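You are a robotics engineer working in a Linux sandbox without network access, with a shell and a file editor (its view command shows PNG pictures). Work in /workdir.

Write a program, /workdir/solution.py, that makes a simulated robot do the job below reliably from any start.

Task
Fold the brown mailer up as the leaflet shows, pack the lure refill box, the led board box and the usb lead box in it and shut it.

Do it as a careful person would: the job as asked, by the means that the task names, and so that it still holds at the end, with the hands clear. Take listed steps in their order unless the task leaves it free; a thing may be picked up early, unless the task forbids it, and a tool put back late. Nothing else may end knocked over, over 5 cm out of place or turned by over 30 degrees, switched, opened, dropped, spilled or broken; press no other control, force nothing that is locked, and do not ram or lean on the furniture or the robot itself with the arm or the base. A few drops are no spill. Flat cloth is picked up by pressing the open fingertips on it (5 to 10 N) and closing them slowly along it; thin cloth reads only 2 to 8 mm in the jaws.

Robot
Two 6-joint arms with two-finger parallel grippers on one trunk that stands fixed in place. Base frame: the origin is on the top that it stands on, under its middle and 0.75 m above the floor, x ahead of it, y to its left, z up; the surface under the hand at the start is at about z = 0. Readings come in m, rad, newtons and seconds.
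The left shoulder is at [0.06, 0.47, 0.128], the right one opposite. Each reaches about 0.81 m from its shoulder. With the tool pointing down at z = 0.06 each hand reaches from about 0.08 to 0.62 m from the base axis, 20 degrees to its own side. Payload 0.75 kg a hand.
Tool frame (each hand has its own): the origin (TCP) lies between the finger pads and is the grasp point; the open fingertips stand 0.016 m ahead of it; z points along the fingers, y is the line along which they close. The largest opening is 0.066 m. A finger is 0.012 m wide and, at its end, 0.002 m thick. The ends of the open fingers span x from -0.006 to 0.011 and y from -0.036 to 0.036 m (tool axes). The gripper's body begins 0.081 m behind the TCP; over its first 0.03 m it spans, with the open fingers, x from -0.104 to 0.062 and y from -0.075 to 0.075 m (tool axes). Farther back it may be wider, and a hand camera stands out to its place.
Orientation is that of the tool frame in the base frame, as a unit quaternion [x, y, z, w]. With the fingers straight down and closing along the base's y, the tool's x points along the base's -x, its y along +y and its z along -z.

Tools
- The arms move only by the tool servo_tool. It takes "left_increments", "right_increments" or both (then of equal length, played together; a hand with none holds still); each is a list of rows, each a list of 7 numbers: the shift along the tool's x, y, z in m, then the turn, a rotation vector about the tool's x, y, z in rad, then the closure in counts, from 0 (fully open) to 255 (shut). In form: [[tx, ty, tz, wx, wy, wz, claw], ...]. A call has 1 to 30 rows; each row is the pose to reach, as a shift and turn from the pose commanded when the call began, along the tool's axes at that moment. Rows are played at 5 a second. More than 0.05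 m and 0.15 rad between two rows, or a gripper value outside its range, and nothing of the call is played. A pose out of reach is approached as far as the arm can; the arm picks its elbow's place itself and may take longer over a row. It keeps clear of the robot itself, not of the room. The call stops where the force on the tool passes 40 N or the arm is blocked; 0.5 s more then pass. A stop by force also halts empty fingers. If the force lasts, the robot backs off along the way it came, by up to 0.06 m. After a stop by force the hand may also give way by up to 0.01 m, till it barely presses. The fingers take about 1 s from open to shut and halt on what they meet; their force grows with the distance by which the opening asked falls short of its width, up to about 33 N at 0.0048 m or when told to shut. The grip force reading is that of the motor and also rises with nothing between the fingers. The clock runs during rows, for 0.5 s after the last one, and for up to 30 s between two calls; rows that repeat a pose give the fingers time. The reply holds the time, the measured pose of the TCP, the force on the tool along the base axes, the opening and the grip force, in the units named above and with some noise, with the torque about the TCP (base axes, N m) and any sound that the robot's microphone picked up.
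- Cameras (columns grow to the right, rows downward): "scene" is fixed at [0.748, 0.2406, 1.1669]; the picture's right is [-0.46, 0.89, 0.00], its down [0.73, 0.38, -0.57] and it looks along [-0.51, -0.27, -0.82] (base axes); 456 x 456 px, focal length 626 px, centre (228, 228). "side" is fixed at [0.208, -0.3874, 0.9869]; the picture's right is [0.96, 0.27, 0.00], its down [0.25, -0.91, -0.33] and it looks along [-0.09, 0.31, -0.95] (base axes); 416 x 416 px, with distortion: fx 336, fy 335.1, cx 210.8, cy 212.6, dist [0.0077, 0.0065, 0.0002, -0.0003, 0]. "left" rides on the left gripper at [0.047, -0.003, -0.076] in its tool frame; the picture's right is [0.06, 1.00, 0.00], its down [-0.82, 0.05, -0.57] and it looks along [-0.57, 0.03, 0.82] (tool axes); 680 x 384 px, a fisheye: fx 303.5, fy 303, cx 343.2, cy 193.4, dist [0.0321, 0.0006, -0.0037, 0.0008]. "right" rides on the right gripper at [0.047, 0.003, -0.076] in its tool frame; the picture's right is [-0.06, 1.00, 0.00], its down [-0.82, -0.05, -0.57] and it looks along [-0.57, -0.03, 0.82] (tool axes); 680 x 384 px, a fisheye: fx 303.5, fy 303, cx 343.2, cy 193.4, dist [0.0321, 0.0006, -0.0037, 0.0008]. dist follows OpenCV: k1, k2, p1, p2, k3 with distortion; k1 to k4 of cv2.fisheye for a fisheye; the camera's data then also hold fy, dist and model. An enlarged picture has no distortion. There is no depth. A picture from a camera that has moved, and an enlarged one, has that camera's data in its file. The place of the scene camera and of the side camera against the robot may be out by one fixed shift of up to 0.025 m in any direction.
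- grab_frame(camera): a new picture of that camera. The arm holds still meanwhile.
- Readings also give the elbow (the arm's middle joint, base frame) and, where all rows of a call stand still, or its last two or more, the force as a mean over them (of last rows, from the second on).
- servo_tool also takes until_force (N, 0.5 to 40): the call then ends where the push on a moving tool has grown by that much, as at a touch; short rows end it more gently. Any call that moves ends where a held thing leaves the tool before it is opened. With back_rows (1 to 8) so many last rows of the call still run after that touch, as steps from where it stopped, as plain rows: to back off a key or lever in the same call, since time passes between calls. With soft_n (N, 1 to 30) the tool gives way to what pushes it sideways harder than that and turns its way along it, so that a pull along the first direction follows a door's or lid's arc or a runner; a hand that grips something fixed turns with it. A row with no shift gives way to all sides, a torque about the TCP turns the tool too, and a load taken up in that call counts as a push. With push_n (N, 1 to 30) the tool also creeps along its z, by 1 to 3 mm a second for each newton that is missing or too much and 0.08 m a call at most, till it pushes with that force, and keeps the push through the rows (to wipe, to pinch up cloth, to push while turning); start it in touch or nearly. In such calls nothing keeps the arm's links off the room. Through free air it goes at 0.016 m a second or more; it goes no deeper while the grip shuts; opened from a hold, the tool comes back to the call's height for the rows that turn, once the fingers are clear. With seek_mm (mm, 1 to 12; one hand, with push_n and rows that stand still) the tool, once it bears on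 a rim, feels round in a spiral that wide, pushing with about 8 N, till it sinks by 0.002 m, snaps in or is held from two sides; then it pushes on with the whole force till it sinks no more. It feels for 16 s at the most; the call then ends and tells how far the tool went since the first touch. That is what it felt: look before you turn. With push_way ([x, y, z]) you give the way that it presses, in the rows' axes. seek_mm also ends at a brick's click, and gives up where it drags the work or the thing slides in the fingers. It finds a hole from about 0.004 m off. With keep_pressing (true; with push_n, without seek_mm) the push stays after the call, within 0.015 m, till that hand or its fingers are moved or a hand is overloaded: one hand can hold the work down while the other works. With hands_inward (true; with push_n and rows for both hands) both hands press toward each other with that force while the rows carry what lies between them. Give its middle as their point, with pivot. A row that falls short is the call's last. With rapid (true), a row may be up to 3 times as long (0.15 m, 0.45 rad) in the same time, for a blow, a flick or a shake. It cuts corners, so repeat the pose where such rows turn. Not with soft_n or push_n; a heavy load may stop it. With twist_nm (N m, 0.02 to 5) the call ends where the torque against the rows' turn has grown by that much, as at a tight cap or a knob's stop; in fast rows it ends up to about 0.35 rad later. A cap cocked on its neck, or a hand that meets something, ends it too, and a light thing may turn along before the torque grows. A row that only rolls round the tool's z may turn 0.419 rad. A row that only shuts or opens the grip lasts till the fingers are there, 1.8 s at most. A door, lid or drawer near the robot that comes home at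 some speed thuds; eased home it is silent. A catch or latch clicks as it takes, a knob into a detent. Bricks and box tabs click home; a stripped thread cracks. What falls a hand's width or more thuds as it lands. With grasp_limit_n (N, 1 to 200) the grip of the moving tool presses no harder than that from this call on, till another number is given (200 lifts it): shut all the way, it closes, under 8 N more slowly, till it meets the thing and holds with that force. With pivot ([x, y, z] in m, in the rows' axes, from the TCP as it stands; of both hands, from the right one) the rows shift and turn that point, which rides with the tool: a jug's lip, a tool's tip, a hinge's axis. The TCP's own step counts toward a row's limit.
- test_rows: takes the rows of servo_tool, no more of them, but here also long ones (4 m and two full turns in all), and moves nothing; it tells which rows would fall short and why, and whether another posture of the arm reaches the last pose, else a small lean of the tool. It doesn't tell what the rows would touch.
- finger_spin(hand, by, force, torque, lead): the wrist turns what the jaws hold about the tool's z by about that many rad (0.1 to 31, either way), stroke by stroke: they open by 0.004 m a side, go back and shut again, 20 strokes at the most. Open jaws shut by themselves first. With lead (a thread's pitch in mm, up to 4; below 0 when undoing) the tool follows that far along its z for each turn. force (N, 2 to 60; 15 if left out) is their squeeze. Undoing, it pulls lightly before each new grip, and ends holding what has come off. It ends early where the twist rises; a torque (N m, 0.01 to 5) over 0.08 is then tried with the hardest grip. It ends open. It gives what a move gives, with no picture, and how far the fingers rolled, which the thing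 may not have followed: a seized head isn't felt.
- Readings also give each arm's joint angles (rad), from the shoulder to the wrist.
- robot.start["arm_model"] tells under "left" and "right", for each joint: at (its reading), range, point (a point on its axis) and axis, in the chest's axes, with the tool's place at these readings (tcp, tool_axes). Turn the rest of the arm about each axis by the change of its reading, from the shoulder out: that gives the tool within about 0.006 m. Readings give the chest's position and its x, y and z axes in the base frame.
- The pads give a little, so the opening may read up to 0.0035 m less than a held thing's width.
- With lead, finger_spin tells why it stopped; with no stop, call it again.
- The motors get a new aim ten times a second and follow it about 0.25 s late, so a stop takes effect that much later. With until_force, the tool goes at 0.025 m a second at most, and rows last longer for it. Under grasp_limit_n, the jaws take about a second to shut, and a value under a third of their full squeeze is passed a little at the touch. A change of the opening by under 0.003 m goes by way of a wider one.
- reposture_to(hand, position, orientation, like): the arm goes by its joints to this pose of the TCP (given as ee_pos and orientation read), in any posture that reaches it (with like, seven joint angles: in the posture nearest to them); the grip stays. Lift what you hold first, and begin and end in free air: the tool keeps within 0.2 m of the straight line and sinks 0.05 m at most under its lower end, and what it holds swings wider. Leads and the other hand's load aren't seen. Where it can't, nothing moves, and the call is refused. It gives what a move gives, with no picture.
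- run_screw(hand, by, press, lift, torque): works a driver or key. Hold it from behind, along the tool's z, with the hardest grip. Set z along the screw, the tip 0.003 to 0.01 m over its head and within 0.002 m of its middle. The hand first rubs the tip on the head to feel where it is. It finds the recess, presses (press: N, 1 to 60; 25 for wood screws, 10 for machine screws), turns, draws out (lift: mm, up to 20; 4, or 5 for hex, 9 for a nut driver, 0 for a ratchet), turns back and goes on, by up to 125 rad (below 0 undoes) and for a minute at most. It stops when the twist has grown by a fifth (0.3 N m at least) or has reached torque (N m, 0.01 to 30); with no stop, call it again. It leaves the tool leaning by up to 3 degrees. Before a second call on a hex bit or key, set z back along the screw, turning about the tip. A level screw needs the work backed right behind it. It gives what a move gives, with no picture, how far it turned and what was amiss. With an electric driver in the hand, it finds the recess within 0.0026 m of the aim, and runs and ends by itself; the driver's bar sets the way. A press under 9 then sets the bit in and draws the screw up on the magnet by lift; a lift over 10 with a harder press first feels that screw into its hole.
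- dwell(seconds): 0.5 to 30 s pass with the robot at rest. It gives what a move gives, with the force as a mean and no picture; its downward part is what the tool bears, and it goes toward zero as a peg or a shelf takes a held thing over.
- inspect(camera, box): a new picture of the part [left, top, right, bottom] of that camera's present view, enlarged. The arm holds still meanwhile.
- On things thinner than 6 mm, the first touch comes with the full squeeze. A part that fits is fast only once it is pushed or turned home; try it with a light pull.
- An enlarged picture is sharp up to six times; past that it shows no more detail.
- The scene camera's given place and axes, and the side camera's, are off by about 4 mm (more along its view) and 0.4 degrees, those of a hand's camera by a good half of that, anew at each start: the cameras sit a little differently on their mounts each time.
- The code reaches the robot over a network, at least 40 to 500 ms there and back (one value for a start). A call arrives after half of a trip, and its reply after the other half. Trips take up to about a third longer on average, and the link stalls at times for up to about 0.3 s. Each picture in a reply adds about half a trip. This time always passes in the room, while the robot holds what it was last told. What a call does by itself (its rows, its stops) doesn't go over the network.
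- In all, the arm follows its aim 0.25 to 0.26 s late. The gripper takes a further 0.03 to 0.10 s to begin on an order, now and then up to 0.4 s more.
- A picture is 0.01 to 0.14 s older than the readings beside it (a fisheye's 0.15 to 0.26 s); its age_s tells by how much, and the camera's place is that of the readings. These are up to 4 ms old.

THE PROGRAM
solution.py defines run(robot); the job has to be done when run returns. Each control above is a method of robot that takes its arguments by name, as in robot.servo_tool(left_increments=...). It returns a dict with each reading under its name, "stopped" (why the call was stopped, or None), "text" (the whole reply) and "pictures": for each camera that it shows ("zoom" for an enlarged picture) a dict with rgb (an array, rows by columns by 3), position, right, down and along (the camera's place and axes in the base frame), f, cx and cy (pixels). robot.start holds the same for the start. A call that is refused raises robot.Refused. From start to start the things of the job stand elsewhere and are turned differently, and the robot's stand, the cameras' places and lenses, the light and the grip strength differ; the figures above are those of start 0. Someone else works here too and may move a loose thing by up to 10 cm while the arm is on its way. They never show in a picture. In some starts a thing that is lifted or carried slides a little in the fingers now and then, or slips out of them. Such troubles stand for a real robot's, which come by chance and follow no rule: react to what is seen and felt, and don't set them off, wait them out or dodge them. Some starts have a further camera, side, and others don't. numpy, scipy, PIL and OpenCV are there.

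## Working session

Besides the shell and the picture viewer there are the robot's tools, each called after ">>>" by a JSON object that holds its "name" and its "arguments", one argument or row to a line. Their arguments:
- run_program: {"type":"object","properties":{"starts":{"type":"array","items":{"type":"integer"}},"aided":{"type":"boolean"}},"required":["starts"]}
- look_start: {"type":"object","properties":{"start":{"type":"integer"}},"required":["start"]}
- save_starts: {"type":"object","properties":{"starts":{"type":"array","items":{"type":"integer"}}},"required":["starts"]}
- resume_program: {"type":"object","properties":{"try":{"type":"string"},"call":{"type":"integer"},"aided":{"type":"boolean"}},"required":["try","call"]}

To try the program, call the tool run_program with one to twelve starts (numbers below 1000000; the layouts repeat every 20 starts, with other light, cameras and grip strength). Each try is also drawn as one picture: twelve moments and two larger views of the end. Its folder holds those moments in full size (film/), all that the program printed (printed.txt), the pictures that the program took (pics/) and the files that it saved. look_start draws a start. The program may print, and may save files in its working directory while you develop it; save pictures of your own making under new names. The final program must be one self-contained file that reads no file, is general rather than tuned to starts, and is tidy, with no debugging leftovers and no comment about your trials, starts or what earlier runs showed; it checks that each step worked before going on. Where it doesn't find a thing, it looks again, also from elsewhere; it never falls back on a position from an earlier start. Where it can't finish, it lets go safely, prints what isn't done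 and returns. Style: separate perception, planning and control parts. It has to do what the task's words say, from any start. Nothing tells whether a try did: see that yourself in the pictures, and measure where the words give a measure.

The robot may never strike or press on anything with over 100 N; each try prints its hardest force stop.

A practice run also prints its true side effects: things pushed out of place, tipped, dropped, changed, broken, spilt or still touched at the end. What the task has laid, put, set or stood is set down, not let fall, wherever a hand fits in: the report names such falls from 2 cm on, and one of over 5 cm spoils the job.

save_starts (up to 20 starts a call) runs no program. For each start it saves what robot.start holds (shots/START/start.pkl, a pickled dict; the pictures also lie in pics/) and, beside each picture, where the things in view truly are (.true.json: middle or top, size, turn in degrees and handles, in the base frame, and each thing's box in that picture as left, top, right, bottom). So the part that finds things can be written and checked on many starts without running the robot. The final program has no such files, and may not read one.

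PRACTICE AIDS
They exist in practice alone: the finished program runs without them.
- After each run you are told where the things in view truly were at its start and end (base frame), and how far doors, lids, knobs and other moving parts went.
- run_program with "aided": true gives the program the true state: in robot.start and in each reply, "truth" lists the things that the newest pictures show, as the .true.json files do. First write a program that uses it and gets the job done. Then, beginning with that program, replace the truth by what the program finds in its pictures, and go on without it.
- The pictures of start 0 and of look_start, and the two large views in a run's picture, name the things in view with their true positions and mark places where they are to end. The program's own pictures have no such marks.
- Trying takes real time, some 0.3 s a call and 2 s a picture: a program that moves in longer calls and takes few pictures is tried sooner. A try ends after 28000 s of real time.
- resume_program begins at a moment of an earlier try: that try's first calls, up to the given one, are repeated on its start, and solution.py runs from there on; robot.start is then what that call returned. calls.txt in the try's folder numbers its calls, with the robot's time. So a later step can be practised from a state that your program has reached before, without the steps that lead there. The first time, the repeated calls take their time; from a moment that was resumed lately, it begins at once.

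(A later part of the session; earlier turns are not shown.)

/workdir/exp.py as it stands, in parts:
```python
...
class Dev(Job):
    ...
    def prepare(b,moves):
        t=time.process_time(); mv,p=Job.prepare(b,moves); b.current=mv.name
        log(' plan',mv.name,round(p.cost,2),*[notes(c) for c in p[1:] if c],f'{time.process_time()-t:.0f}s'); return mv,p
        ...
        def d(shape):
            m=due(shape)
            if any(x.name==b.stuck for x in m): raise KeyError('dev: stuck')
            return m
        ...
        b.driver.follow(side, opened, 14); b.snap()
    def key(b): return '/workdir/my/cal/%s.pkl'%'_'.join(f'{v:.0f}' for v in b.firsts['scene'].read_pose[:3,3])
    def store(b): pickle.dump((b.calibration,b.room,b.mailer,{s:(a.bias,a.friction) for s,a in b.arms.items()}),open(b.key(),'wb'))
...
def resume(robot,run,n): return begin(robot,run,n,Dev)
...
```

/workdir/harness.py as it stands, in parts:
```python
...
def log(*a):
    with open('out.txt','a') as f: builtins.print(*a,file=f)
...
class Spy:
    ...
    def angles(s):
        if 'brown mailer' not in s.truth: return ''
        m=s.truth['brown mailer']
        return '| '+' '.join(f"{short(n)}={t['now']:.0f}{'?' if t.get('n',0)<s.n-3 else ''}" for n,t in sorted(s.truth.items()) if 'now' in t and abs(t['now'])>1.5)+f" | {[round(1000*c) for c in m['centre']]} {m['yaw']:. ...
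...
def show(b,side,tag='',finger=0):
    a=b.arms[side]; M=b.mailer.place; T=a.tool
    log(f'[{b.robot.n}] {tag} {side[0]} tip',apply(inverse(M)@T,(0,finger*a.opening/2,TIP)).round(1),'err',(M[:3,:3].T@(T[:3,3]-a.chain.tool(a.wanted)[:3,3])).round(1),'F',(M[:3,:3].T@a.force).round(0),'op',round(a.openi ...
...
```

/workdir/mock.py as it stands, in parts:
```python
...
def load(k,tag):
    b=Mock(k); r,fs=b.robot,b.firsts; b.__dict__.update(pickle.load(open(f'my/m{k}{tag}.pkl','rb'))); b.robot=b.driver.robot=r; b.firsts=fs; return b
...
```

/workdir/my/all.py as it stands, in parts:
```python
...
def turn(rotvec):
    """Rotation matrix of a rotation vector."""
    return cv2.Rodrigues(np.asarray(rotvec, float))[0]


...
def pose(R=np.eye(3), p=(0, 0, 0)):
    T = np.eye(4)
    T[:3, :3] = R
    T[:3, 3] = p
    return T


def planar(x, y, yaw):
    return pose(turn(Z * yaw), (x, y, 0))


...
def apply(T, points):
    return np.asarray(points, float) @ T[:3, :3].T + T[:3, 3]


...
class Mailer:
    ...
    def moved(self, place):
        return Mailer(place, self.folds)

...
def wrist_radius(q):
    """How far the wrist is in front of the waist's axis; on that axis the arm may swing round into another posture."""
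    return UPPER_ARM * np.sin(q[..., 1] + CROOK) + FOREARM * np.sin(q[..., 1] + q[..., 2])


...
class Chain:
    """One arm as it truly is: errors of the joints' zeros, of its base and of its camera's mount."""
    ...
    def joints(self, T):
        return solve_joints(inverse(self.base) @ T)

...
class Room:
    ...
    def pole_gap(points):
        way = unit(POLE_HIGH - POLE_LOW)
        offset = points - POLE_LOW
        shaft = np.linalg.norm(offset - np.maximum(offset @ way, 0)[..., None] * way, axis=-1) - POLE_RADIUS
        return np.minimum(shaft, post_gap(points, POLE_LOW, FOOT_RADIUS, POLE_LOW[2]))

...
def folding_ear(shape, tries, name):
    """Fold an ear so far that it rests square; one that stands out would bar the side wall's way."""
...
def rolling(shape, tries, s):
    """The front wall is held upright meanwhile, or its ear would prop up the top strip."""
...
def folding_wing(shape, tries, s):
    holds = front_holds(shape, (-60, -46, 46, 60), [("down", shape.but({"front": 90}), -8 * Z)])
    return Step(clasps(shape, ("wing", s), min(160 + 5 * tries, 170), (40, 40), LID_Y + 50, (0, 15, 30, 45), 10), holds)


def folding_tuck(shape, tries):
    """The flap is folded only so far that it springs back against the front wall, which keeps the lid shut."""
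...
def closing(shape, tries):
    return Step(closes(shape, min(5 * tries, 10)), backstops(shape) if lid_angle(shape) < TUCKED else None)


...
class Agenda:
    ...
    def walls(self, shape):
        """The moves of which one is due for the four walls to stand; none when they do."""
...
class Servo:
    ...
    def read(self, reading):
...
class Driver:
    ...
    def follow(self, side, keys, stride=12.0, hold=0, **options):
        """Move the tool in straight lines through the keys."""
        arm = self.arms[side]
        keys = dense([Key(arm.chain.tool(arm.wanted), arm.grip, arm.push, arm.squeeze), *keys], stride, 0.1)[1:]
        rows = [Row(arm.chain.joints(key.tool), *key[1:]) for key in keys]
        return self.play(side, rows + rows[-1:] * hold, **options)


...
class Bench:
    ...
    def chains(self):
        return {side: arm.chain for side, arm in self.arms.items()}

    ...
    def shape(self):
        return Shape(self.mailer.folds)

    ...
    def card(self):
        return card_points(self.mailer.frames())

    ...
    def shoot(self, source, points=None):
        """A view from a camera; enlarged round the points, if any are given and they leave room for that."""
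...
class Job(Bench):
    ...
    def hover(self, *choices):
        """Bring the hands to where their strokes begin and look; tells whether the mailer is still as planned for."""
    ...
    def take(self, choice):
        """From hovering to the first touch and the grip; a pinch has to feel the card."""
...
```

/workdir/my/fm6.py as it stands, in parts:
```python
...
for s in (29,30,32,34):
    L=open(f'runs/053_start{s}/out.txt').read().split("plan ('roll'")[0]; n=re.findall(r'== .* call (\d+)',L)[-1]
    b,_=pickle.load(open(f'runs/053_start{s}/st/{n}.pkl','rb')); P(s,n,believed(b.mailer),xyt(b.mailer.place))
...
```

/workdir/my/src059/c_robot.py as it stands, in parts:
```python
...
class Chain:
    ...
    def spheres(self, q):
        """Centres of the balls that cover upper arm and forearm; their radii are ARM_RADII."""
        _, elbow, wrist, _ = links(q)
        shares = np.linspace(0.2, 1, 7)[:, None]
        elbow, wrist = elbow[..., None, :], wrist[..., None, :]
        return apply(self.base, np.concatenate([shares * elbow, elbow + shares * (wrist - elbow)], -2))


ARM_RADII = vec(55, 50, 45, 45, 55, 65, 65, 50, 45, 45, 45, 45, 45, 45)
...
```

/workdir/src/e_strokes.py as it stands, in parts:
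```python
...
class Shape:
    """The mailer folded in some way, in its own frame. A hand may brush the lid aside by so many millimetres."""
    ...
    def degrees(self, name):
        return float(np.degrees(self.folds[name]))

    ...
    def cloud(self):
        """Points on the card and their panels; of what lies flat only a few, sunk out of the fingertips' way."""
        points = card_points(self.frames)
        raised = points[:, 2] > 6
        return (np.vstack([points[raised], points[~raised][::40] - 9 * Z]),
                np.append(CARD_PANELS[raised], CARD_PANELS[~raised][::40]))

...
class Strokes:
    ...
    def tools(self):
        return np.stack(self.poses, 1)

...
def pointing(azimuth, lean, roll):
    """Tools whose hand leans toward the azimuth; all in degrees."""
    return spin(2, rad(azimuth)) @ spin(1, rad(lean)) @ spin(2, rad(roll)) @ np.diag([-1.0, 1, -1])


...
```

```bash
cd /workdir && cat > my/of.py <<'E'
import sys,re; sys.path.insert(0,'/workdir')
from exp import *
P=builtins.print
for r in sorted(glob.glob('runs/05[79]_start*')):
    L=open(r+'/out.txt').read().split('\n')
    for i,l in enumerate(L):
        m=re.match(r" plan \('overfold', 'back'\) (\S+) (.):azi=(\d+),lea=(\d+),rol=(\d+),fol=([\d.]+)",l)
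        if not m: continue
        n=None
        for k in L[i+1:i+14]:
            g=re.match(r"  \[(\d+)\] (glance|seen)",k)
            if g: n=g[1]
            if 'fold' in k and 'tip' in k: break
        ml=pickle.load(open(f'{r}/o{n}.pkl','rb'))[3]
        R=turn(X*rad(float(m[6])*(148-np.degrees(ml.folds['back']))))@pointing(*map(float,m.group(3,4,5)))
        T=ml.place@pose(R,vec(55 if float(m[3])<90 else -55,10,38)-TIP*R[:,2])
        q=Chain({'L':'left','R':'right'}[m[2]]).joints(T)
        P(r[5:],m[1],m[2],q.round(2),wrist_radius(q).round(),k[k.index('F ['):],'STOP'*('STOP' in k))
E
python3 my/of.py
cat > solution.py <<'E'
import sys; sys.path.insert(0,'/workdir')
from exp import *
def tr(b):
    t=b.robot.truth; return [(np.round(vec(*t[k]['centre'])*1000).tolist(),t[k]['yaw'],t[k]['tilt'],b.robot.n-t[k]['n']) for k in ('brown mailer','spares board') if k in t]
@guarded
def run(robot):
    b=resume(robot,'059_start46',187); got=[]
    def sl(b_,grip,places): got.append((grip,places)); raise KeyError
    Dev.slide=sl
    try: Job.prepare(b,b.agenda.walls(b.shape))
    except KeyError: pass
    grip,places=got[0]
    b.hover(grip); b.take(grip)
    keys=[grip.keys(pose(p=Z)@p,'grip')[0] for p in places]
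    for i,j in zip((0,4,5,6,7,8,9,10,11,13),(4,5,6,7,8,9,10,11,13,15)):
        b.driver.follow(grip.side,keys[i:j],16); b.mailer=b.mailer.moved(places[j-1]); show(b,grip.side)
        v=b.shoot('side' if j%2 else 'scene'); cv2.imwrite(f'g{j:02d}.png',v.rgb[:,:,::-1].astype(np.uint8))
        log(j-1,xyt(places[j-1]),tr(b),b.robot.angles())
E
```

```text
057_start21 1.91 L [-1.08  0.64  1.58 -1.45  0.67  0.36] 466.0 F [-4.  6. 17.] op 0.1 
057_start26 1.54 L [-1.13  0.8   1.13 -0.83  0.79  0.83] 537.0 F [-6.  1.  1.] op 0.0 
057_start27 1.98 L [-1.42  0.84  0.93  0.07  0.87 -1.52] 557.0 F [-10.   9.  15.] op 0.0 
057_start29 1.6 L [-0.63  0.18  2.22 -1.07  0.93  1.71] 315.0 F [-1. -0.  4.] op 0.2 STOP
057_start29 1.26 L [-0.63  0.28  2.11 -1.14  0.91 -1.79] 346.0 F [-8.  6. 23.] op 0.0 
057_start30 2.02 L [-1.43  0.67  1.23  0.14  0.74 -0.83] 517.0 F [-10.  10.  17.] op 0.1 
057_start32 1.51 L [-0.71  0.19  2.21 -1.15  0.81  0.85] 318.0 F [ 3.  6. 23.] op 0.3 
057_start33 1.54 L [-1.28  0.77  1.05  0.    0.81 -0.57] 543.0 F [-6.  2. -0.] op 0.3 
057_start35 1.5 L [-1.    0.76  1.33 -1.27  0.82  1.01] 510.0 F [-7.  6. 19.] op 0.1 
057_start37 1.97 L [-0.46  0.25  2.32 -1.24  1.11  0.92] 295.0 F [-8.  4. 22.] op 0.0 
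059_start40 2.5 R [ 0.14  0.16  2.47  1.02  1.23 -1.06] 254.0 F [13.  8. 37.] op 0.0 STOP
059_start40 2.09 R [ 0.19  0.08  2.42  0.9   1.15 -0.89] 262.0 F [12. 11. 36.] op 0.2 STOP
059_start42 1.44 L [-0.76  0.26  2.1  -1.1   0.87 -1.53] 345.0 F [-3.  7. 20.] op 0.0 
059_start43 1.52 L [-0.83  0.19  2.2  -1.15  0.79  1.61] 321.0 F [-7.  6. 23.] op 0.2 
059_start44 1.44 L [-0.88  0.41  1.85 -1.1   0.78  0.6 ] 405.0 F [ 3.  6. 19.] op 0.0 
059_start45 1.8 L [-1.08  0.36  2.12 -1.85  0.64  0.79] 347.0 F [-7.  8. 20.] op 0.1 
059_start46 3.04 R [ 0.08  0.11  2.56  0.99  1.23 -1.1 ] 229.0 F [ 1.  5. 38.] op 0.2 STOP
059_start46 2.25 L [-0.9   0.69  1.36 -0.97  1.04  0.98] 503.0 F [-2.  9. 16.] op 0.0 
059_start48 1.69 R [0.85 0.3  2.04 1.09 0.91 2.33] 362.0 F [-2.  5. 20.] op 0.1 
059_start48 1.23 R [ 1.36  0.53  1.65 -1.06  0.92 -2.06] 449.0 F [-4.  5. 15.] op 0.3 
059_start51 1.51 L [-0.64  0.18  2.24 -1.13  0.88  0.9 ] 311.0 F [-4.  9. 24.] op 0.0 
059_start53 2.8 L [-0.94  0.89  0.95 -0.84  1.17 -1.9 ] 560.0 F [-2. 11. 15.] op 0.2 
059_start56 1.42 L [-0.77  0.23  2.15 -1.15  0.83  2.4 ] 333.0 F [-5.  7. 24.] op 0.0 
```

>>> {"name": "resume_program", "arguments": {
  "try": "059_start46",
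  "call": 187,
  "aided": true
}}

```text
start 46: the program ran to its end; ended at 410 s after 25 calls; force stops 3, the hardest at 45 N; side effects: mailer front is still touched; picture: runs/060_start46/film.png
truly, at the start (base frame, m): brown mailer middle [0.103, -0.186, 0.002], turned 52.0 degrees; lure refill box middle [0.114, 0.207, 0.02], turned -129.0 degrees; brown mailer inside top [0.099, -0.184, 0.003], turned 52.0 degrees; led board box middle [0.186, 0.156, 0.02], turned -126.0 degrees; usb lead box middle [0.257, 0.104, 0.021], turned -122.0 degrees; brown mailer right front ear middle [0.242, -0.149, 0.002], turned to -0.0 degrees (shut 90.0, open 0.0); brown mailer right wall top middle [0.201, -0.061, 0.002], turned to 0.0 degrees (shut 90.0, open 0.0); brown mailer right inner wall middle [0.222, -0.034, 0.002], turned to 0.0 degrees (shut 90.0, open 0.0); brown mailer right outer wall middle [0.18, -0.088, 0.002], turned to -0.0 degrees (shut 90.0, open 0.0); spares board middle [0.186, 0.156, 0.006], turned -126.0 degrees; brown mailer front wall middle [0.172, -0.24, 0.002], turned to 0.0 degrees (shut 90.0, open 0.0); brown mailer right back ear middle [0.105, -0.042, 0.002], turned to 0.0 degrees (shut 90.0, open 0.0); brown mailer left front ear middle [0.1, -0.33, 0.002], turned to -0.0 degrees (shut 90.0, open 0.0); brown mailer back wall middle [0.033, -0.132, 0.002], turned to -0.0 degrees (shut 90.0, open 0.0); brown mailer right lid wing middle [0.03, 0.004, 0.002], turned to 0.0 degrees (shut 90.0, open 0.0); brown mailer left outer wall middle [0.025, -0.285, 0.002], turned to -0.0 degrees (shut 90.0, open 0.0)
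truly, at the end (base frame, m): brown mailer middle [0.215, -0.155, 0.003], turned 140.0 degrees; lure refill box middle [0.114, 0.207, 0.02], turned -129.0 degrees; brown mailer inside top [0.213, -0.158, 0.004], turned 140.0 degrees; led board box middle [0.186, 0.156, 0.02], turned -126.0 degrees; usb lead box middle [0.257, 0.104, 0.021], turned -122.0 degrees; brown mailer front wall middle [0.254, -0.108, 0.035], turned to 81.1 degrees (shut 90.0, open 0.0); brown mailer left front ear middle [0.342, -0.182, 0.034], turned to 0.3 degrees (shut 90.0, open 0.0); brown mailer left outer wall middle [0.312, -0.235, 0.003], turned to 0.4 degrees (shut 90.0, open 0.0); brown mailer back wall middle [0.176, -0.202, 0.033], turned to 82.3 degrees (shut 90.0, open 0.0); brown mailer left wall top middle [0.339, -0.257, 0.003], turned to 0.0 degrees (shut 90.0, open 0.0); brown mailer lid middle [0.168, -0.212, 0.118], turned to 0.2 degrees (shut 90.0, open 0.0); brown mailer right front ear middle [0.165, -0.035, 0.034], turned to 0.4 degrees (shut 90.0, open 0.0); brown mailer left back ear middle [0.261, -0.279, 0.031], turned to -12.9 degrees (shut 90.0, open 0.0); brown mailer left lid wing middle [0.249, -0.279, 0.119], turned to 1.2 degrees (shut 90.0, open 0.0); brown mailer left inner wall middle [0.365, -0.279, 0.004], turned to -0.0 degrees (shut 90.0, open 0.0); brown mailer right outer wall middle [0.119, -0.075, 0.003], turned to 0.5 degrees (shut 90.0, open 0.0)
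truly, parts that move: brown mailer right front ear turns from 90 (shut) to 0 (open) degrees: -0 at the start, -13.8 to 0.4 on the way, 0.4 at the end; brown mailer right wall top turns from 90 (shut) to 0 (open) degrees: 0 at the start, 0 to 1 on the way, 0.9 at the end; brown mailer right inner wall turns from 90 (shut) to 0 (open) degrees: 0 at the start, 0 to 1.1 on the way, 1 at the end; brown mailer right outer wall turns from 90 (shut) to 0 (open) degrees: -0 at the start, -0 to 0.6 on the way, 0.5 at the end; brown mailer front wall turns from 90 (shut) to 0 (open) degrees: 0 at the start, 0 to 141.6 on the way, 81.1 at the end; brown mailer right back ear turns from 90 (shut) to 0 (open) degrees: 0 at the start, -28 to 1.3 on the way, -12.9 at the end; brown mailer left front ear turns from 90 (shut) to 0 (open) degrees: -0 at the start, -13.8 to 0.3 on the way, 0.3 at the end; brown mailer back wall turns from 90 (shut) to 0 (open) degrees: -0 at the start, -0.6 to 148.3 on the way, 82.3 at the end
```

```bash
cd /workdir; cat runs/060*/out.txt | cut -c1-220
```

```text
  [190] glance sh0.68 mv [ 0.3 -5.   0.4] BAD LBE=0/-13
[192] set+grip r tip [-38.4 -62.5  41.7] err [-0.2  0.2 -0.8] F [2. 3. 1.] op 1.9
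[193]  r tip [-36.8 -61.6  43.3] err [ 1.6  0.5 -1.8] F [ 4.  2. -2.] op 1.9
3 [ 209.  -138.7   29.8] [([215.0, -136.0, 2.0], 30.0, 0, 0)] | BW=85 FW=82 LBE=-13 RBE=-13? | [215, -136, 2] 30 t0
[195]  r tip [-36.8 -61.8  44.7] err [ 1.6  0.3 -0.4] F [ 4.  1. -1.] op 1.9
4 [ 209.  -158.7   39.8] [([215.0, -155.0, 3.0], 40.0, 1, 0)] | BW=85 FW=81 LBE=-13 RBE=-13? | [215, -155, 3] 40 t1
[197]  r tip [-36.5 -62.2  45.3] err [1.9 0.  0.2] F [-3.  1. -0.] op 1.9
5 [ 229.  -178.7   49.8] [([236.0, -175.0, 3.0], 50.0, 2, 0)] | BW=85 FW=81 LBE=-13 RBE=-13? | [236, -175, 3] 50 t2
[199]  r tip [-38.2 -63.7  44.7] err [ 0.1 -1.5 -0.4] F [-3.  2. -1.] op 1.9
6 [ 229.  -198.7   59.8] [([237.0, -196.0, 3.0], 60.0, 1, 0)] | BW=84 FW=81 LBE=-13 RBE=-13? | [237, -196, 3] 60 t1
[201]  r tip [-37.2 -64.3  44. ] err [ 1.2 -2.1 -1.2] F [ 4. -3. -1.] op 1.9
7 [ 209.  -218.7   69.8] [([217.0, -216.0, 3.0], 69.0, 1, 0)] | BW=84 FW=82 LBE=-13 RBE=-13? | [217, -216, 3] 69 t1
[203]  r tip [-36.8 -62.1  44.3] err [ 1.5  0.1 -0.9] F [-2.  2. -0.] op 1.9
8 [ 209.  -218.7   79.8] [([215.0, -214.0, 3.0], 80.0, 1, 0)] | BW=84 FW=81 LBE=-13 RBE=-13? | [215, -214, 3] 80 t1
[205]  r tip [-36.6 -63.7  45.7] err [ 1.7 -1.5  0.6] F [-3.  2. -0.] op 1.9
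9 [ 189.  -218.7   89.8] [([197.0, -214.0, 4.0], 90.0, 2, 0)] | BW=84 FW=81 LBE=-13 RBE=-13? | [197, -214, 4] 90 t2
[207]  r tip [-37.3 -63.2  44. ] err [ 1.  -1.  -1.2] F [-1.  4. -0.] op 1.9
10 [ 189.  -218.7   99.8] [([196.0, -215.0, 3.0], 100.0, 1, 0)] | BW=84 FW=82 LBE=-13 RBE=-13? | [196, -215, 3] 100 t1
[209]  r tip [-38.  -62.4  44. ] err [ 0.4 -0.2 -1.2] F [-1.  4. -1.] op 1.9
12 [ 189.  -198.7  119.8] [([196.0, -195.0, 3.0], 120.0, 1, 0)] | BW=83 FW=81 LBE=-13 RBE=-13? | [196, -195, 3] 120 t1
[211]  r tip [-37.4 -62.9  44.7] err [ 1.  -0.7 -0.4] F [-1.  5.  0.] op 1.9
14 [ 209.  -158.7  139.8] [([215.0, -155.0, 3.0], 140.0, 1, 0)] | BW=82 FW=81 LBE=-13 RBE=-13? | [215, -155, 3] 140 t1
```

```bash
cd /workdir && cat > solution.py <<'E'
import sys; sys.path.insert(0,'/workdir')
from exp import *
def tr(b):
    t=b.robot.truth; return [(np.round(vec(*t[k]['centre'])*1000).tolist(),t[k]['yaw'],t[k]['tilt'],b.robot.n-t[k]['n']) for k in ('brown mailer','spares board') if k in t]
@guarded
def run(robot):
    b=resume(robot,'059_start46',187); got=[]
    def sl(b_,grip,places): got.append((grip,places)); raise KeyError
    Dev.slide=sl
    try: Job.prepare(b,b.agenda.walls(b.shape))
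    except KeyError: pass
    grip,places=got[0]
    b.hover(grip); b.take(grip)
    def go(ps,z=1):
        b.driver.follow(grip.side,[grip.keys(pose(p=z*Z)@p,'grip')[0] for p in ps],16); b.mailer=b.mailer.moved(ps[-1]); show(b,grip.side)
        v=b.shoot('scene'); cv2.imwrite(f'g{b.robot.n}.png',v.rgb[:,:,::-1].astype(np.uint8))
        log(xyt(ps[-1]),z,np.linalg.norm(b.card[:,:2]-SHOULDERS['right'][:2],axis=1).min().round(),b.robot.angles())
    go(places[:8])
    for x,y,t in ((195,-235,66),(185,-250,62),(172,-275,60),(172,-265,85),(190,-235,100)): go([planar(x,y,rad(t))])
    for x,y,t in ((190,-235,100),(185,-250,80),(185,-250,62),(200,-220,45)): go([planar(x,y,rad(t))],9)
E
```

```text
(no output)
```

>>> {"name": "resume_program", "arguments": {
  "try": "059_start46",
  "call": 187,
  "aided": true
}}

```text
start 46: the program ran to its end; ended at 413 s after 25 calls; force stops 0; side effects: mailer front is still touched; picture: runs/061_start46/film.png
truly, at the start (base frame, m): brown mailer middle [0.103, -0.186, 0.002], turned 52.0 degrees; lure refill box middle [0.114, 0.207, 0.02], turned -129.0 degrees; brown mailer inside top [0.099, -0.184, 0.003], turned 52.0 degrees; led board box middle [0.186, 0.156, 0.02], turned -126.0 degrees; usb lead box middle [0.257, 0.104, 0.021], turned -122.0 degrees; brown mailer right front ear middle [0.242, -0.149, 0.002], turned to -0.0 degrees (shut 90.0, open 0.0); brown mailer right wall top middle [0.201, -0.061, 0.002], turned to 0.0 degrees (shut 90.0, open 0.0); brown mailer right inner wall middle [0.222, -0.034, 0.002], turned to 0.0 degrees (shut 90.0, open 0.0); brown mailer right outer wall middle [0.18, -0.088, 0.002], turned to -0.0 degrees (shut 90.0, open 0.0); spares board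 middle [0.186, 0.156, 0.006], turned -126.0 degrees; brown mailer front wall middle [0.172, -0.24, 0.002], turned to 0.0 degrees (shut 90.0, open 0.0); brown mailer right back ear middle [0.105, -0.042, 0.002], turned to 0.0 degrees (shut 90.0, open 0.0); brown mailer left front ear middle [0.1, -0.33, 0.002], turned to -0.0 degrees (shut 90.0, open 0.0); brown mailer back wall middle [0.033, -0.132, 0.002], turned to -0.0 degrees (shut 90.0, open 0.0); brown mailer right lid wing middle [0.03, 0.004, 0.002], turned to 0.0 degrees (shut 90.0, open 0.0); brown mailer left outer wall middle [0.025, -0.285, 0.002], turned to -0.0 degrees (shut 90.0, open 0.0)
truly, at the end (base frame, m): brown mailer middle [0.208, -0.215, 0.007], turned 45.0 degrees; lure refill box middle [0.114, 0.207, 0.02], turned -129.0 degrees; brown mailer inside top [0.205, -0.212, 0.008], turned 45.0 degrees; led board box middle [0.186, 0.156, 0.02], turned -126.0 degrees; usb lead box middle [0.257, 0.104, 0.021], turned -122.0 degrees; brown mailer front wall middle [0.251, -0.258, 0.044], turned to 76.6 degrees (shut 90.0, open 0.0); brown mailer left front ear middle [0.17, -0.34, 0.042], turned to -1.3 degrees (shut 90.0, open 0.0); brown mailer left outer wall middle [0.12, -0.304, 0.007], turned to 0.4 degrees (shut 90.0, open 0.0); brown mailer back wall middle [0.163, -0.17, 0.032], turned to 81.1 degrees (shut 90.0, open 0.0); brown mailer left wall top middle [0.095, -0.328, 0.007], turned to 0.0 degrees (shut 90.0, open 0.0); brown mailer right front ear middle [0.332, -0.176, 0.043], turned to 0.4 degrees (shut 90.0, open 0.0); brown mailer left back ear middle [0.077, -0.244, 0.029], turned to -21.2 degrees (shut 90.0, open 0.0); brown mailer lid middle [0.147, -0.155, 0.116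], turned to 0.0 degrees (shut 90.0, open 0.0); brown mailer left lid wing middle [0.073, -0.23, 0.116], turned to 1.2 degrees (shut 90.0, open 0.0); brown mailer left inner wall middle [0.071, -0.353, 0.008], turned to -0.0 degrees (shut 90.0, open 0.0); brown mailer right outer wall middle [0.296, -0.127, 0.008], turned to 0.4 degrees (shut 90.0, open 0.0)
truly, parts that move: brown mailer right front ear turns from 90 (shut) to 0 (open) degrees: -0 at the start, -0 to 0.4 on the way, 0.4 at the end; brown mailer right wall top turns from 90 (shut) to 0 (open) degrees: 0 at the start, 0 to 0 on the way, 0 at the end; brown mailer right inner wall turns from 90 (shut) to 0 (open) degrees: 0 at the start, 0 to 0 on the way, 0 at the end; brown mailer right outer wall turns from 90 (shut) to 0 (open) degrees: -0 at the start, -0 to 0.5 on the way, 0.4 at the end; brown mailer front wall turns from 90 (shut) to 0 (open) degrees: 0 at the start, 0 to 82.9 on the way, 76.6 at the end; brown mailer right back ear turns from 90 (shut) to 0 (open) degrees: 0 at the start, -12.9 to 0 on the way, -12.9 at the end; brown mailer left front ear turns from 90 (shut) to 0 (open) degrees: -0 at the start, -3.7 to 0.3 on the way, -1.3 at the end; brown mailer back wall turns from 90 (shut) to 0 (open) degrees: -0 at the start, -0 to 87.3 on the way, 81.1 at the end
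```

```bash
cd /workdir; cat runs/061*/out.txt | cut -c1-220
```

```text
  [190] glance sh0.74 mv [-1.2 -3.5  0.5] BAD LBE=0/-13
[192] set+grip r tip [-37.5 -60.9  40.8] err [ 0.9  1.6 -2. ] F [2. 3. 0.] op 1.9
[193]  r tip [-37.9 -64.5  43.3] err [ 0.5 -2.3 -1.8] F [ 5. -2. -0.] op 1.9
[ 209.  -218.7   69.8] 1 64.0 | BW=86 FW=82 LBE=-13 RBE=-13? | [218, -216, 3] 70 t1
[195]  r tip [-35.5 -64.3  44.8] err [ 2.9 -2.1 -0.4] F [ 3. -1. -1.] op 1.9
[ 195. -235.   66.] 1 48.0 | BW=85 FW=80 LBE=-13 RBE=-13? | [205, -230, 3] 66 t2
[197]  r tip [-35.  -63.2  45.1] err [ 3.2 -1.1 -0.1] F [ 4. -2. -1.] op 1.9
[ 185. -250.   62.] 1 29.0 | BW=85 FW=80 LBE=-13 RBE=-13? | [194, -244, 4] 62 t2
[199]  r tip [-37.  -64.   46.6] err [ 1.4 -1.9  1.5] F [ 5. -1. -1.] op 1.9
[ 172. -275.   60.] 1 2.0 | BW=84 FW=80 LBE=-13 LFE=-4 RBE=-13? | [180, -272, 4] 60 t3
[201]  r tip [-36.4 -61.7  45.1] err [ 2.   0.3 -0.1] F [-1.  3. -1.] op 2.3
[ 172. -265.   85.] 1 42.0 | BW=82 FW=80 LBE=-49 RBE=-13? | [181, -256, 4] 82 t1
[203]  r tip [-37.6 -61.6  43.6] err [ 0.8  0.6 -1.5] F [-2.  3. -0.] op 1.9
[ 190. -235.  100.] 1 117.0 | BW=82 FW=81 LBE=-22 RBE=-13? | [196, -231, 3] 100 t1
[205]  r tip [-37.8 -63.1  50.4] err [ 0.5 -1.  -2.7] F [ 0.  1. -3.] op 1.9
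[ 190. -235.  100.] 9 117.0 | BW=81 FW=77 LBE=-22 RBE=-13? | [197, -231, 6] 100 t5
[207]  r tip [-36.7 -65.3  52.7] err [ 1.6 -3.1 -0.4] F [ 3. -3.  0.] op 1.9
[ 185. -250.   80.] 9 37.0 | BW=81 FW=77 LBE=-22 RBE=-13? | [196, -245, 8] 80 t6
[209]  r tip [-36.5 -64.9  53. ] err [ 1.8 -2.7 -0.1] F [ 2. -2.  0.] op 1.9
[ 185. -250.   62.] 9 29.0 | BW=81 FW=76 LBE=-21 RBE=-13? | [196, -246, 8] 62 t6
[211]  r tip [-36.3 -62.5  52. ] err [ 2.  -0.3 -1.2] F [-3. -0. -1.] op 1.9
[ 200. -220.   45.] 9 59.0 | BW=81 FW=77 LBE=-21 RBE=-13? | [208, -215, 7] 45 t6
```

```bash
cd /workdir && sed -n 1,30p src/c_robot.py; sed -n 100,135p src/c_robot.py; grep -l "leant" runs/05[5-9]*/out.txt; python3 - <<'E'
import sys; sys.path.insert(0,'/workdir')
from exp import *
P=builtins.print
b,_=pickle.load(open('runs/059_start46/st/323.pkl','rb'))
m=pickle.load(open('runs/059_start46/o346.pkl','rb'))[3]
st=rolling(Shape(m.folds),0,1).strokes; w=st.ways
i=np.flatnonzero((w.along==12)&(w.aside==0)&(w.flip==1))[0]
ch=b.chains['left']; q=ch.joints(m.place@st.tools[i])
for p,qq in zip(st.phases,q):
    balls=ch.spheres(qq); c=apply(m.place,p.shape.cloud[0])
    P(p.leg,qq.round(2),(cdist(c,balls)-ARM_RADII).min().round(),(b.room.pole_gap(balls)-ARM_RADII).min().round(),balls[[6,-1]].round().tolist())
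E
```

```text
# ======================================================================================
# The robot: kinematics and shape
# ======================================================================================

SHOULDERS = {"left": vec(60, 470, 128), "right": vec(60, -470, 128)}
OTHER = {"left": "right", "right": "left"}
UPPER_ARM, FOREARM, HAND, CROOK = 305.9, 300.0, 199.7, 0.1974
JOINT_LOW = vec(-2.2, -1.3, 0.38, -2.75, 0.22, -2.85)
JOINT_HIGH = vec(2.2, 1.17, 2.85, 2.75, 2.1, 2.85)
OPEN, TIP, TIP_X = 66.0, 16.0, 1.7
CAMERA_AT, CAMERA_LOOKS = vec(47, 0, -76), vec(-0.57, 0, 0.82)


def spin(axis, angles):
    """A stack of rotations about the y (1) or z (2) axis."""
    i, j = (axis + 1) % 3, (axis + 2) % 3
    R = np.zeros(np.shape(angles) + (3, 3))
    R[..., axis, axis] = 1
    R[..., i, i] = R[..., j, j] = np.cos(angles)
    R[..., j, i] = np.sin(angles)
    R[..., i, j] = -R[..., j, i]
    return R


def stack_poses(R, p):
    T = np.zeros(np.broadcast_shapes(R.shape[:-2], p.shape[:-1]) + (4, 4))
    T[..., :3, :3], T[..., :3, 3], T[..., 3, 3] = R, p, 1
    return T


class Frustum:
    """A convex piece of the hand between two rectangles (x from, x to, y from, y to, depth behind the tips)."""

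    def __init__(self, near, far):
        ends = [[(x, y, TIP - s) for x, y in ((x0, y0), (x1, y0), (x1, y1), (x0, y1))] for x0, x1, y0, y1, s in (near, far)]
        a, b = np.array(ends, float)
        self.corners = np.vstack([a, b])
        flanks = np.cross(b - a, np.roll(a, -1, 0) - a)
        self.normals = np.vstack([unit(flanks), Z, -Z])
        self.offsets = np.sum(self.normals * np.vstack([a, a[0], b[0]]), 1)
        rims = np.vstack([a, (a + np.roll(a, -1, 0)) / 2]), np.vstack([b, (b + np.roll(b, -1, 0)) / 2])
        self.skin = np.vstack([rims[0] + share * (rims[1] - rims[0]) for share in (0, 0.5, 1)])


FINGERS = [Frustum(*[(x0, x1, *sorted((0, s * y)), depth) for x0, x1, y, depth in ends])
           for s in (-1, 1) for ends in (((-4.3, 7.7, 2.3, 0), (-28, 30, 25, 60)), ((-28, 30, 25, 60), (-26, 26, 36, 97)))]
FINGER_SIDES = vec(-1, -1, 1, 1)
PALM = [Frustum((-24, 24, -75, 75, 95), (-28, 28, -60, 60, 140)),
        Frustum((-30, 30, -38, 38, 140), (-30, 30, -38, 38, 215)),
        Frustum((28, 64, -18, 18, 78), (20, 64, -18, 18, 125)),
        Frustum((-108, -55, -25, 25, 102), (-116, -28, -25, 25, 160))]
PIECES = FINGERS + PALM
PIECE_SLIDES = np.concatenate([FINGER_SIDES / 2, np.zeros(len(PALM))])[:, None] * Y
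PIECE_NORMALS = np.array([piece.normals for piece in PIECES])
PIECE_OFFSETS = np.array([piece.offsets for piece in PIECES])
PIECE_CORNERS = np.array([piece.corners for piece in PIECES])
PIECE_SKINS = np.array([piece.skin for piece in PIECES])


POLE_LOW, POLE_HIGH, POLE_RADIUS, FOOT_RADIUS = vec(0, 0, 95), vec(-240, 0, 800), 20.0, 47.0
BASE_RADIUS, PLATE_RADIUS = 72.0, 108.0


def piece_offsets(opening):
runs/057_start30/out.txt
runs/059_start42/out.txt
runs/059_start43/out.txt
runs/059_start44/out.txt
runs/059_start46/out.txt
runs/059_start51/out.txt
runs/059_start53/out.txt
hover [-0.75  1.09  0.53 -0.77  1.78  0.28] 183.0 271.0 [[275.0, 267.0, 207.0], [495.0, 63.0, 190.0]]
near [-0.76  1.09  0.61 -0.76  1.71  0.33] 176.0 267.0 [[272.0, 264.0, 209.0], [488.0, 60.0, 170.0]]
near [-0.81  1.02  0.74 -0.77  1.63  0.34] 143.0 252.0 [[257.0, 258.0, 229.0], [460.0, 45.0, 170.0]]
raise [-0.85  0.94  0.76 -0.77  1.64  0.28] 141.0 242.0 [[244.0, 257.0, 249.0], [440.0, 35.0, 205.0]]
raise [-0.89  0.89  0.78 -0.76  1.63  0.22] 140.0 230.0 [[229.0, 254.0, 265.0], [416.0, 22.0, 231.0]]
raise [-0.93  0.86  0.8  -0.74  1.6   0.18] 130.0 221.0 [[218.0, 251.0, 273.0], [396.0, 11.0, 243.0]]
raise [-0.97  0.84  0.83 -0.73  1.57  0.17] 118.0 213.0 [[209.0, 248.0, 277.0], [379.0, 3.0, 243.0]]
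raise [-1.01  0.83  0.86 -0.71  1.53  0.15] 103.0 203.0 [[200.0, 244.0, 280.0], [359.0, -8.0, 241.0]]
fold [-1.04  0.83  0.87 -0.67  1.49  0.12] 92.0 194.0 [[192.0, 240.0, 282.0], [342.0, -17.0, 241.0]]
fold [-1.07  0.83  0.88 -0.64  1.46  0.1 ] 82.0 184.0 [[185.0, 236.0, 282.0], [327.0, -24.0, 237.0]]
fold [-1.09  0.83  0.89 -0.6   1.43  0.09] 72.0 175.0 [[180.0, 233.0, 281.0], [315.0, -30.0, 233.0]]
fold [-1.15  0.82  0.85 -0.42  1.44 -0.01] 59.0 151.0 [[165.0, 226.0, 282.0], [286.0, -46.0, 246.0]]
finish [-1.21  0.84  0.82 -0.26  1.44 -0.09] 33.0 127.0 [[152.0, 218.0, 278.0], [256.0, -61.0, 247.0]]
finish [-1.26  0.87  0.79 -0.12  1.45 -0.16] 10.0 113.0 [[141.0, 210.0, 270.0], [231.0, -75.0, 241.0]]
finish [-1.3   0.9   0.76  0.    1.48 -0.21] -8.0 102.0 [[132.0, 203.0, 262.0], [212.0, -85.0, 234.0]]
clamp [-1.29  0.89  0.78  0.    1.46 -0.2 ] -4.0 104.0 [[135.0, 205.0, 264.0], [219.0, -81.0, 231.0]]
latch [-1.27  0.88  0.81 -0.05  1.44 -0.17] 4.0 106.0 [[140.0, 208.0, 268.0], [229.0, -76.0, 231.0]]
latch [-1.35  0.95  0.68  0.17  1.55 -0.27] -27.0 94.0 [[120.0, 194.0, 249.0], [185.0, -98.0, 228.0]]
latch [-1.31  0.9   0.76  0.05  1.48 -0.22] -12.0 99.0 [[131.0, 202.0, 261.0], [208.0, -86.0, 231.0]]
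ease [-1.29  0.89  0.78  0.    1.46 -0.2 ] -4.0 104.0 [[135.0, 205.0, 264.0], [219.0, -81.0, 231.0]]
open [-1.29  0.89  0.78  0.    1.46 -0.2 ] -4.0 104.0 [[135.0, 205.0, 264.0], [219.0, -81.0, 231.0]]
open [-1.26  0.87  0.78  0.    1.48 -0.17] 11.0 114.0 [[141.0, 210.0, 271.0], [231.0, -74.0, 243.0]]
leave [-1.26  0.87  0.59  0.    1.67 -0.17] 40.0 131.0 [[141.0, 210.0, 270.0], [231.0, -74.0, 300.0]]
```

```bash
cd /workdir && for f in $(grep -l "leant" runs/05[5-9]*/out.txt); do echo $f; awk '/^ plan|^ slide|fetch|locate/{p=$0} /leant/{print "   " substr(p,1,110) " :: " substr($0,1,90)}' $f | head -4; done; grep -h TEXT runs/059*/out.txt | sed -E 's/TEXT [0-9]+//; s/[0-9.]+/N/g' | cut -c1-130 | sort | uniq -c | sort -rn | head -20
```

```text
runs/057_start30/out.txt
    plan ('roll', ('inner', 1)) 0.51 L:alo=12,asi=0,fli=1 R:alo=60,asi=0,fli=1 2s ::    TEXT 314 ['the left forearm leant on something, up to 25 N']
    plan ('roll', ('inner', 1)) 0.51 L:alo=12,asi=0,fli=1 R:alo=60,asi=0,fli=1 2s ::    TEXT 316 ['the left forearm leant on something, up to 4 N']
    plan ('roll', ('inner', 1)) 0.51 L:alo=12,asi=0,fli=1 R:alo=60,asi=0,fli=1 2s ::    TEXT 320 ['the left forearm leant on something, up to 28 N']
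runs/059_start42/out.txt
    plan ('fold', ('front ear', -1)) 1.02 L:asi=75,swi=0,fli=1 R:x=125,y=-20,azi=120,lea=16,rol=180 1s ::    TEXT 185 ['the right forearm leant on something, up to 5 N']
    plan ('fold', ('front ear', -1)) 1.02 L:asi=75,swi=0,fli=1 R:x=125,y=-20,azi=120,lea=16,rol=180 1s ::    TEXT 186 ['the right forearm leant on something, up to 25 N']
    plan ('fold', ('front ear', -1)) 1.02 L:asi=75,swi=0,fli=1 R:x=125,y=-20,azi=120,lea=16,rol=180 1s ::    TEXT 187 ['the right forearm leant on something, up to 10 N']
    plan ('fold', ('front ear', -1)) 1.02 L:asi=75,swi=0,fli=1 R:x=125,y=-20,azi=120,lea=16,rol=180 1s ::    TEXT 188 ['the right forearm leant on something, up to 7 N']
runs/059_start43/out.txt
    plan ('roll', ('inner', -1)) 1.05 R:alo=-12,asi=0,fli=-1 L:alo=-60,asi=0,fli=-1 3s ::    TEXT 330 ['the right forearm leant on something, up to 15 N']
    plan ('roll', ('inner', -1)) 1.05 R:alo=-12,asi=0,fli=-1 L:alo=-60,asi=0,fli=-1 3s ::    TEXT 336 ['the right forearm leant on something, up to 5 N']
    plan ('roll', ('inner', -1)) 1.05 R:alo=-12,asi=0,fli=-1 L:alo=-60,asi=0,fli=-1 3s ::    TEXT 342 ['the right forearm leant on something, up to 7 N', 'heard: click, click']
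runs/059_start44/out.txt
    plan ('roll', ('inner', 1)) 1.68 L:alo=24,asi=0,fli=1 R:alo=60,asi=0,fli=1 5s ::    TEXT 321 ['the left forearm leant on something, up to 24 N']
    plan ('roll', ('inner', 1)) 1.68 L:alo=24,asi=0,fli=1 R:alo=60,asi=0,fli=1 5s ::    TEXT 327 ['the left forearm leant on something, up to 11 N']
runs/059_start46/out.txt
    plan ('roll', ('inner', 1)) 2.2 L:alo=12,asi=0,fli=1 R:alo=60,asi=0,fli=1 5s ::    TEXT 356 ['the left forearm leant on something, up to 9 N']
    plan ('roll', ('inner', 1)) 2.2 L:alo=12,asi=0,fli=1 R:alo=60,asi=0,fli=1 5s ::    TEXT 357 ['the left forearm leant on something, up to 10 N']
    plan ('roll', ('inner', 1)) 2.2 L:alo=12,asi=0,fli=1 R:alo=60,asi=0,fli=1 5s ::    TEXT 359 ['the left forearm leant on something, up to 27 N']
    plan ('roll', ('inner', 1)) 2.2 L:alo=12,asi=0,fli=1 R:alo=60,asi=0,fli=1 5s ::    TEXT 363 ['the left forearm leant on something, up to 7 N']
runs/059_start51/out.txt
    plan ('fold', ('front ear', -1)) 1.03 L:asi=60,swi=0,fli=1 R:x=45,y=0,azi=0,lea=0,rol=0 1s ::    TEXT 174 ['the right forearm leant on something, up to 15 N']
    plan ('roll', ('inner', -1)) 1.66 R:alo=-12,asi=0,fli=-1 L:alo=-60,asi=0,fli=-1 7s ::    TEXT 281 ['the right forearm leant on something, up to 17 N']
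    plan ('roll', ('inner', -1)) 1.66 R:alo=-12,asi=0,fli=-1 L:alo=-60,asi=0,fli=-1 7s ::    TEXT 287 ['the right forearm leant on something, up to 5 N']
    plan ('roll', ('inner', -1)) 1.66 R:alo=-12,asi=0,fli=-1 L:alo=-60,asi=0,fli=-1 7s ::    TEXT 293 ['the right forearm leant on something, up to 6 N', 'heard: click, click']
runs/059_start53/out.txt
    plan ('roll', ('inner', 1)) 1.6 L:alo=24,asi=-10,fli=1 R:alo=60,asi=0,fli=1 2s ::    TEXT 341 ['the left forearm leant on something, up to 7 N']
    plan ('roll', ('inner', 1)) 1.6 L:alo=24,asi=-10,fli=1 R:alo=60,asi=0,fli=1 2s ::    TEXT 342 ['the left forearm leant on something, up to 16 N']
    plan ('roll', ('inner', 1)) 1.6 L:alo=24,asi=-10,fli=1 R:alo=60,asi=0,fli=1 2s ::    TEXT 344 ['the left forearm leant on something, up to 34 N', 'hardest press of base, tr
    plan ('roll', ('inner', 1)) 1.6 L:alo=24,asi=-10,fli=1 R:alo=60,asi=0,fli=1 2s ::    TEXT 346 ['the left forearm leant on something, up to 13 N', 'hardest press of base, tr
    107     ['hardest press of base, trunk or arm so far: N N']
     18     ['stopped in row N (right hand): the force on the tool passed its limit at N N (the readings are from after the stop); the com
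     15     ['heard: click, click']
     11     ['the right forearm leant on something, up to N N']
     10     ['the left forearm leant on something, up to N N', 'hardest press of base, trunk or arm so far: N N']
      8     ['the left forearm leant on something, up to N N']
      6     ['stopped in row N (left hand): the force on the tool passed its limit at N N (the readings are from after the stop); the comm
      5     ['stopped in row N (right hand): the held thing left the tool; the commanded pose is now the measured one']
      4     ['stopped in row N (left hand): the held thing left the tool; the commanded pose is now the measured one']
      2     ['the right forearm leant on something, up to N N', 'heard: click, click']
      1     ['left hand out of reach, approached as far as the arm can: row N (row N: joint N at its end (N is at the shoulder); short by 
      1     ['heard: click, click', 'hardest press of base, trunk or arm so far: N N']
```

```bash
cd /workdir && cat > my/fa.py <<'E'
import sys,re,ast; sys.path.insert(0,'/workdir')
from exp import *
P=builtins.print
MK={'roll':lambda sh,t:rolling(sh,0,t[1]),'close':lambda sh,t:closing(sh,0)}
def mk(v,t,sh):
    if v in MK: return MK[v](sh,t)
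    if v=='fold': return folding_tuck(sh,0) if t=='tuck' else folding_wing(sh,0,t[1]) if t[0]=='wing' else folding_ear(sh,0,t)
for r in sorted(glob.glob('runs/059_start*')):
    L=open(r+'/out.txt').read().split('\n')
    for i,l in enumerate(L):
        m=re.match(r" plan (\(.*\)) (\S+) (.*) \d+s$",l)
        if not m: continue
        v,t=ast.literal_eval(m[1]); n=None; lean=set(); began=False
        for k in L[i+1:]:
            if k.startswith(('==',' plan')): break
            g=re.match(r"  \[(\d+)\] (glance|seen)",k)
            if g and not began: n=g[1]
            if k.startswith('['): began=True
            lean|=set(re.findall(r'the (\w+) forearm leant',k))
        if not n or not began: continue
        ml=pickle.load(open(f'{r}/o{n}.pkl','rb'))[3]
        st=mk(v,t,Shape(ml.folds))
        if not st: continue
        for S,txt in zip((st.strokes,st.holds),m[3].split()):
            vals=[float(x.split('=')[1]) for x in txt[2:].split(',')]
            j=np.flatnonzero(np.all([np.isclose(S.ways[nm],x) for nm,x in zip(S.ways.dtype.names,vals)],0))
            if not len(j): continue
            side={'L':'left','R':'right'}[txt[0]]; ch=Chain(side); q=ch.joints(ml.place@S.tools[j[0]])
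            g=min((cdist(apply(ml.place,p.shape.cloud[0]),ch.spheres(qq))-ARM_RADII).min() for p,qq in zip(S.phases,q))
            if g<25 or side in lean: P(r[-2:],v,t,'hold' if S is st.holds else 'work',round(g),'LEANT'*(side in lean))
E
python3 my/fa.py
```

```text
40 fold ('back ear', -1) work 12 
40 fold ('back ear', -1) work -16 
40 fold ('front ear', -1) work -15 
42 fold ('front ear', -1) hold -22 LEANT
42 fold ('front ear', 1) hold 2 
42 roll ('inner', -1) work 7 
42 roll ('inner', 1) work 13 
43 roll ('inner', -1) work -12 LEANT
43 roll ('inner', 1) work 21 
44 roll ('inner', -1) work 21 
44 roll ('inner', 1) work -17 LEANT
45 fold ('front ear', -1) work 6 
45 roll ('inner', -1) work 10 
45 roll ('inner', 1) work 13 
46 fold ('front ear', -1) work 20 
46 fold ('front ear', 1) hold 21 
46 roll ('inner', 1) work -27 LEANT
48 roll ('inner', 1) work 23 
48 roll ('inner', -1) work 4 
51 fold ('front ear', -1) hold -27 LEANT
51 roll ('inner', -1) work -15 LEANT
53 fold ('front ear', -1) work 21 
53 roll ('inner', -1) work 20 
53 roll ('inner', 1) work -27 LEANT
56 roll ('inner', -1) work 15 
```

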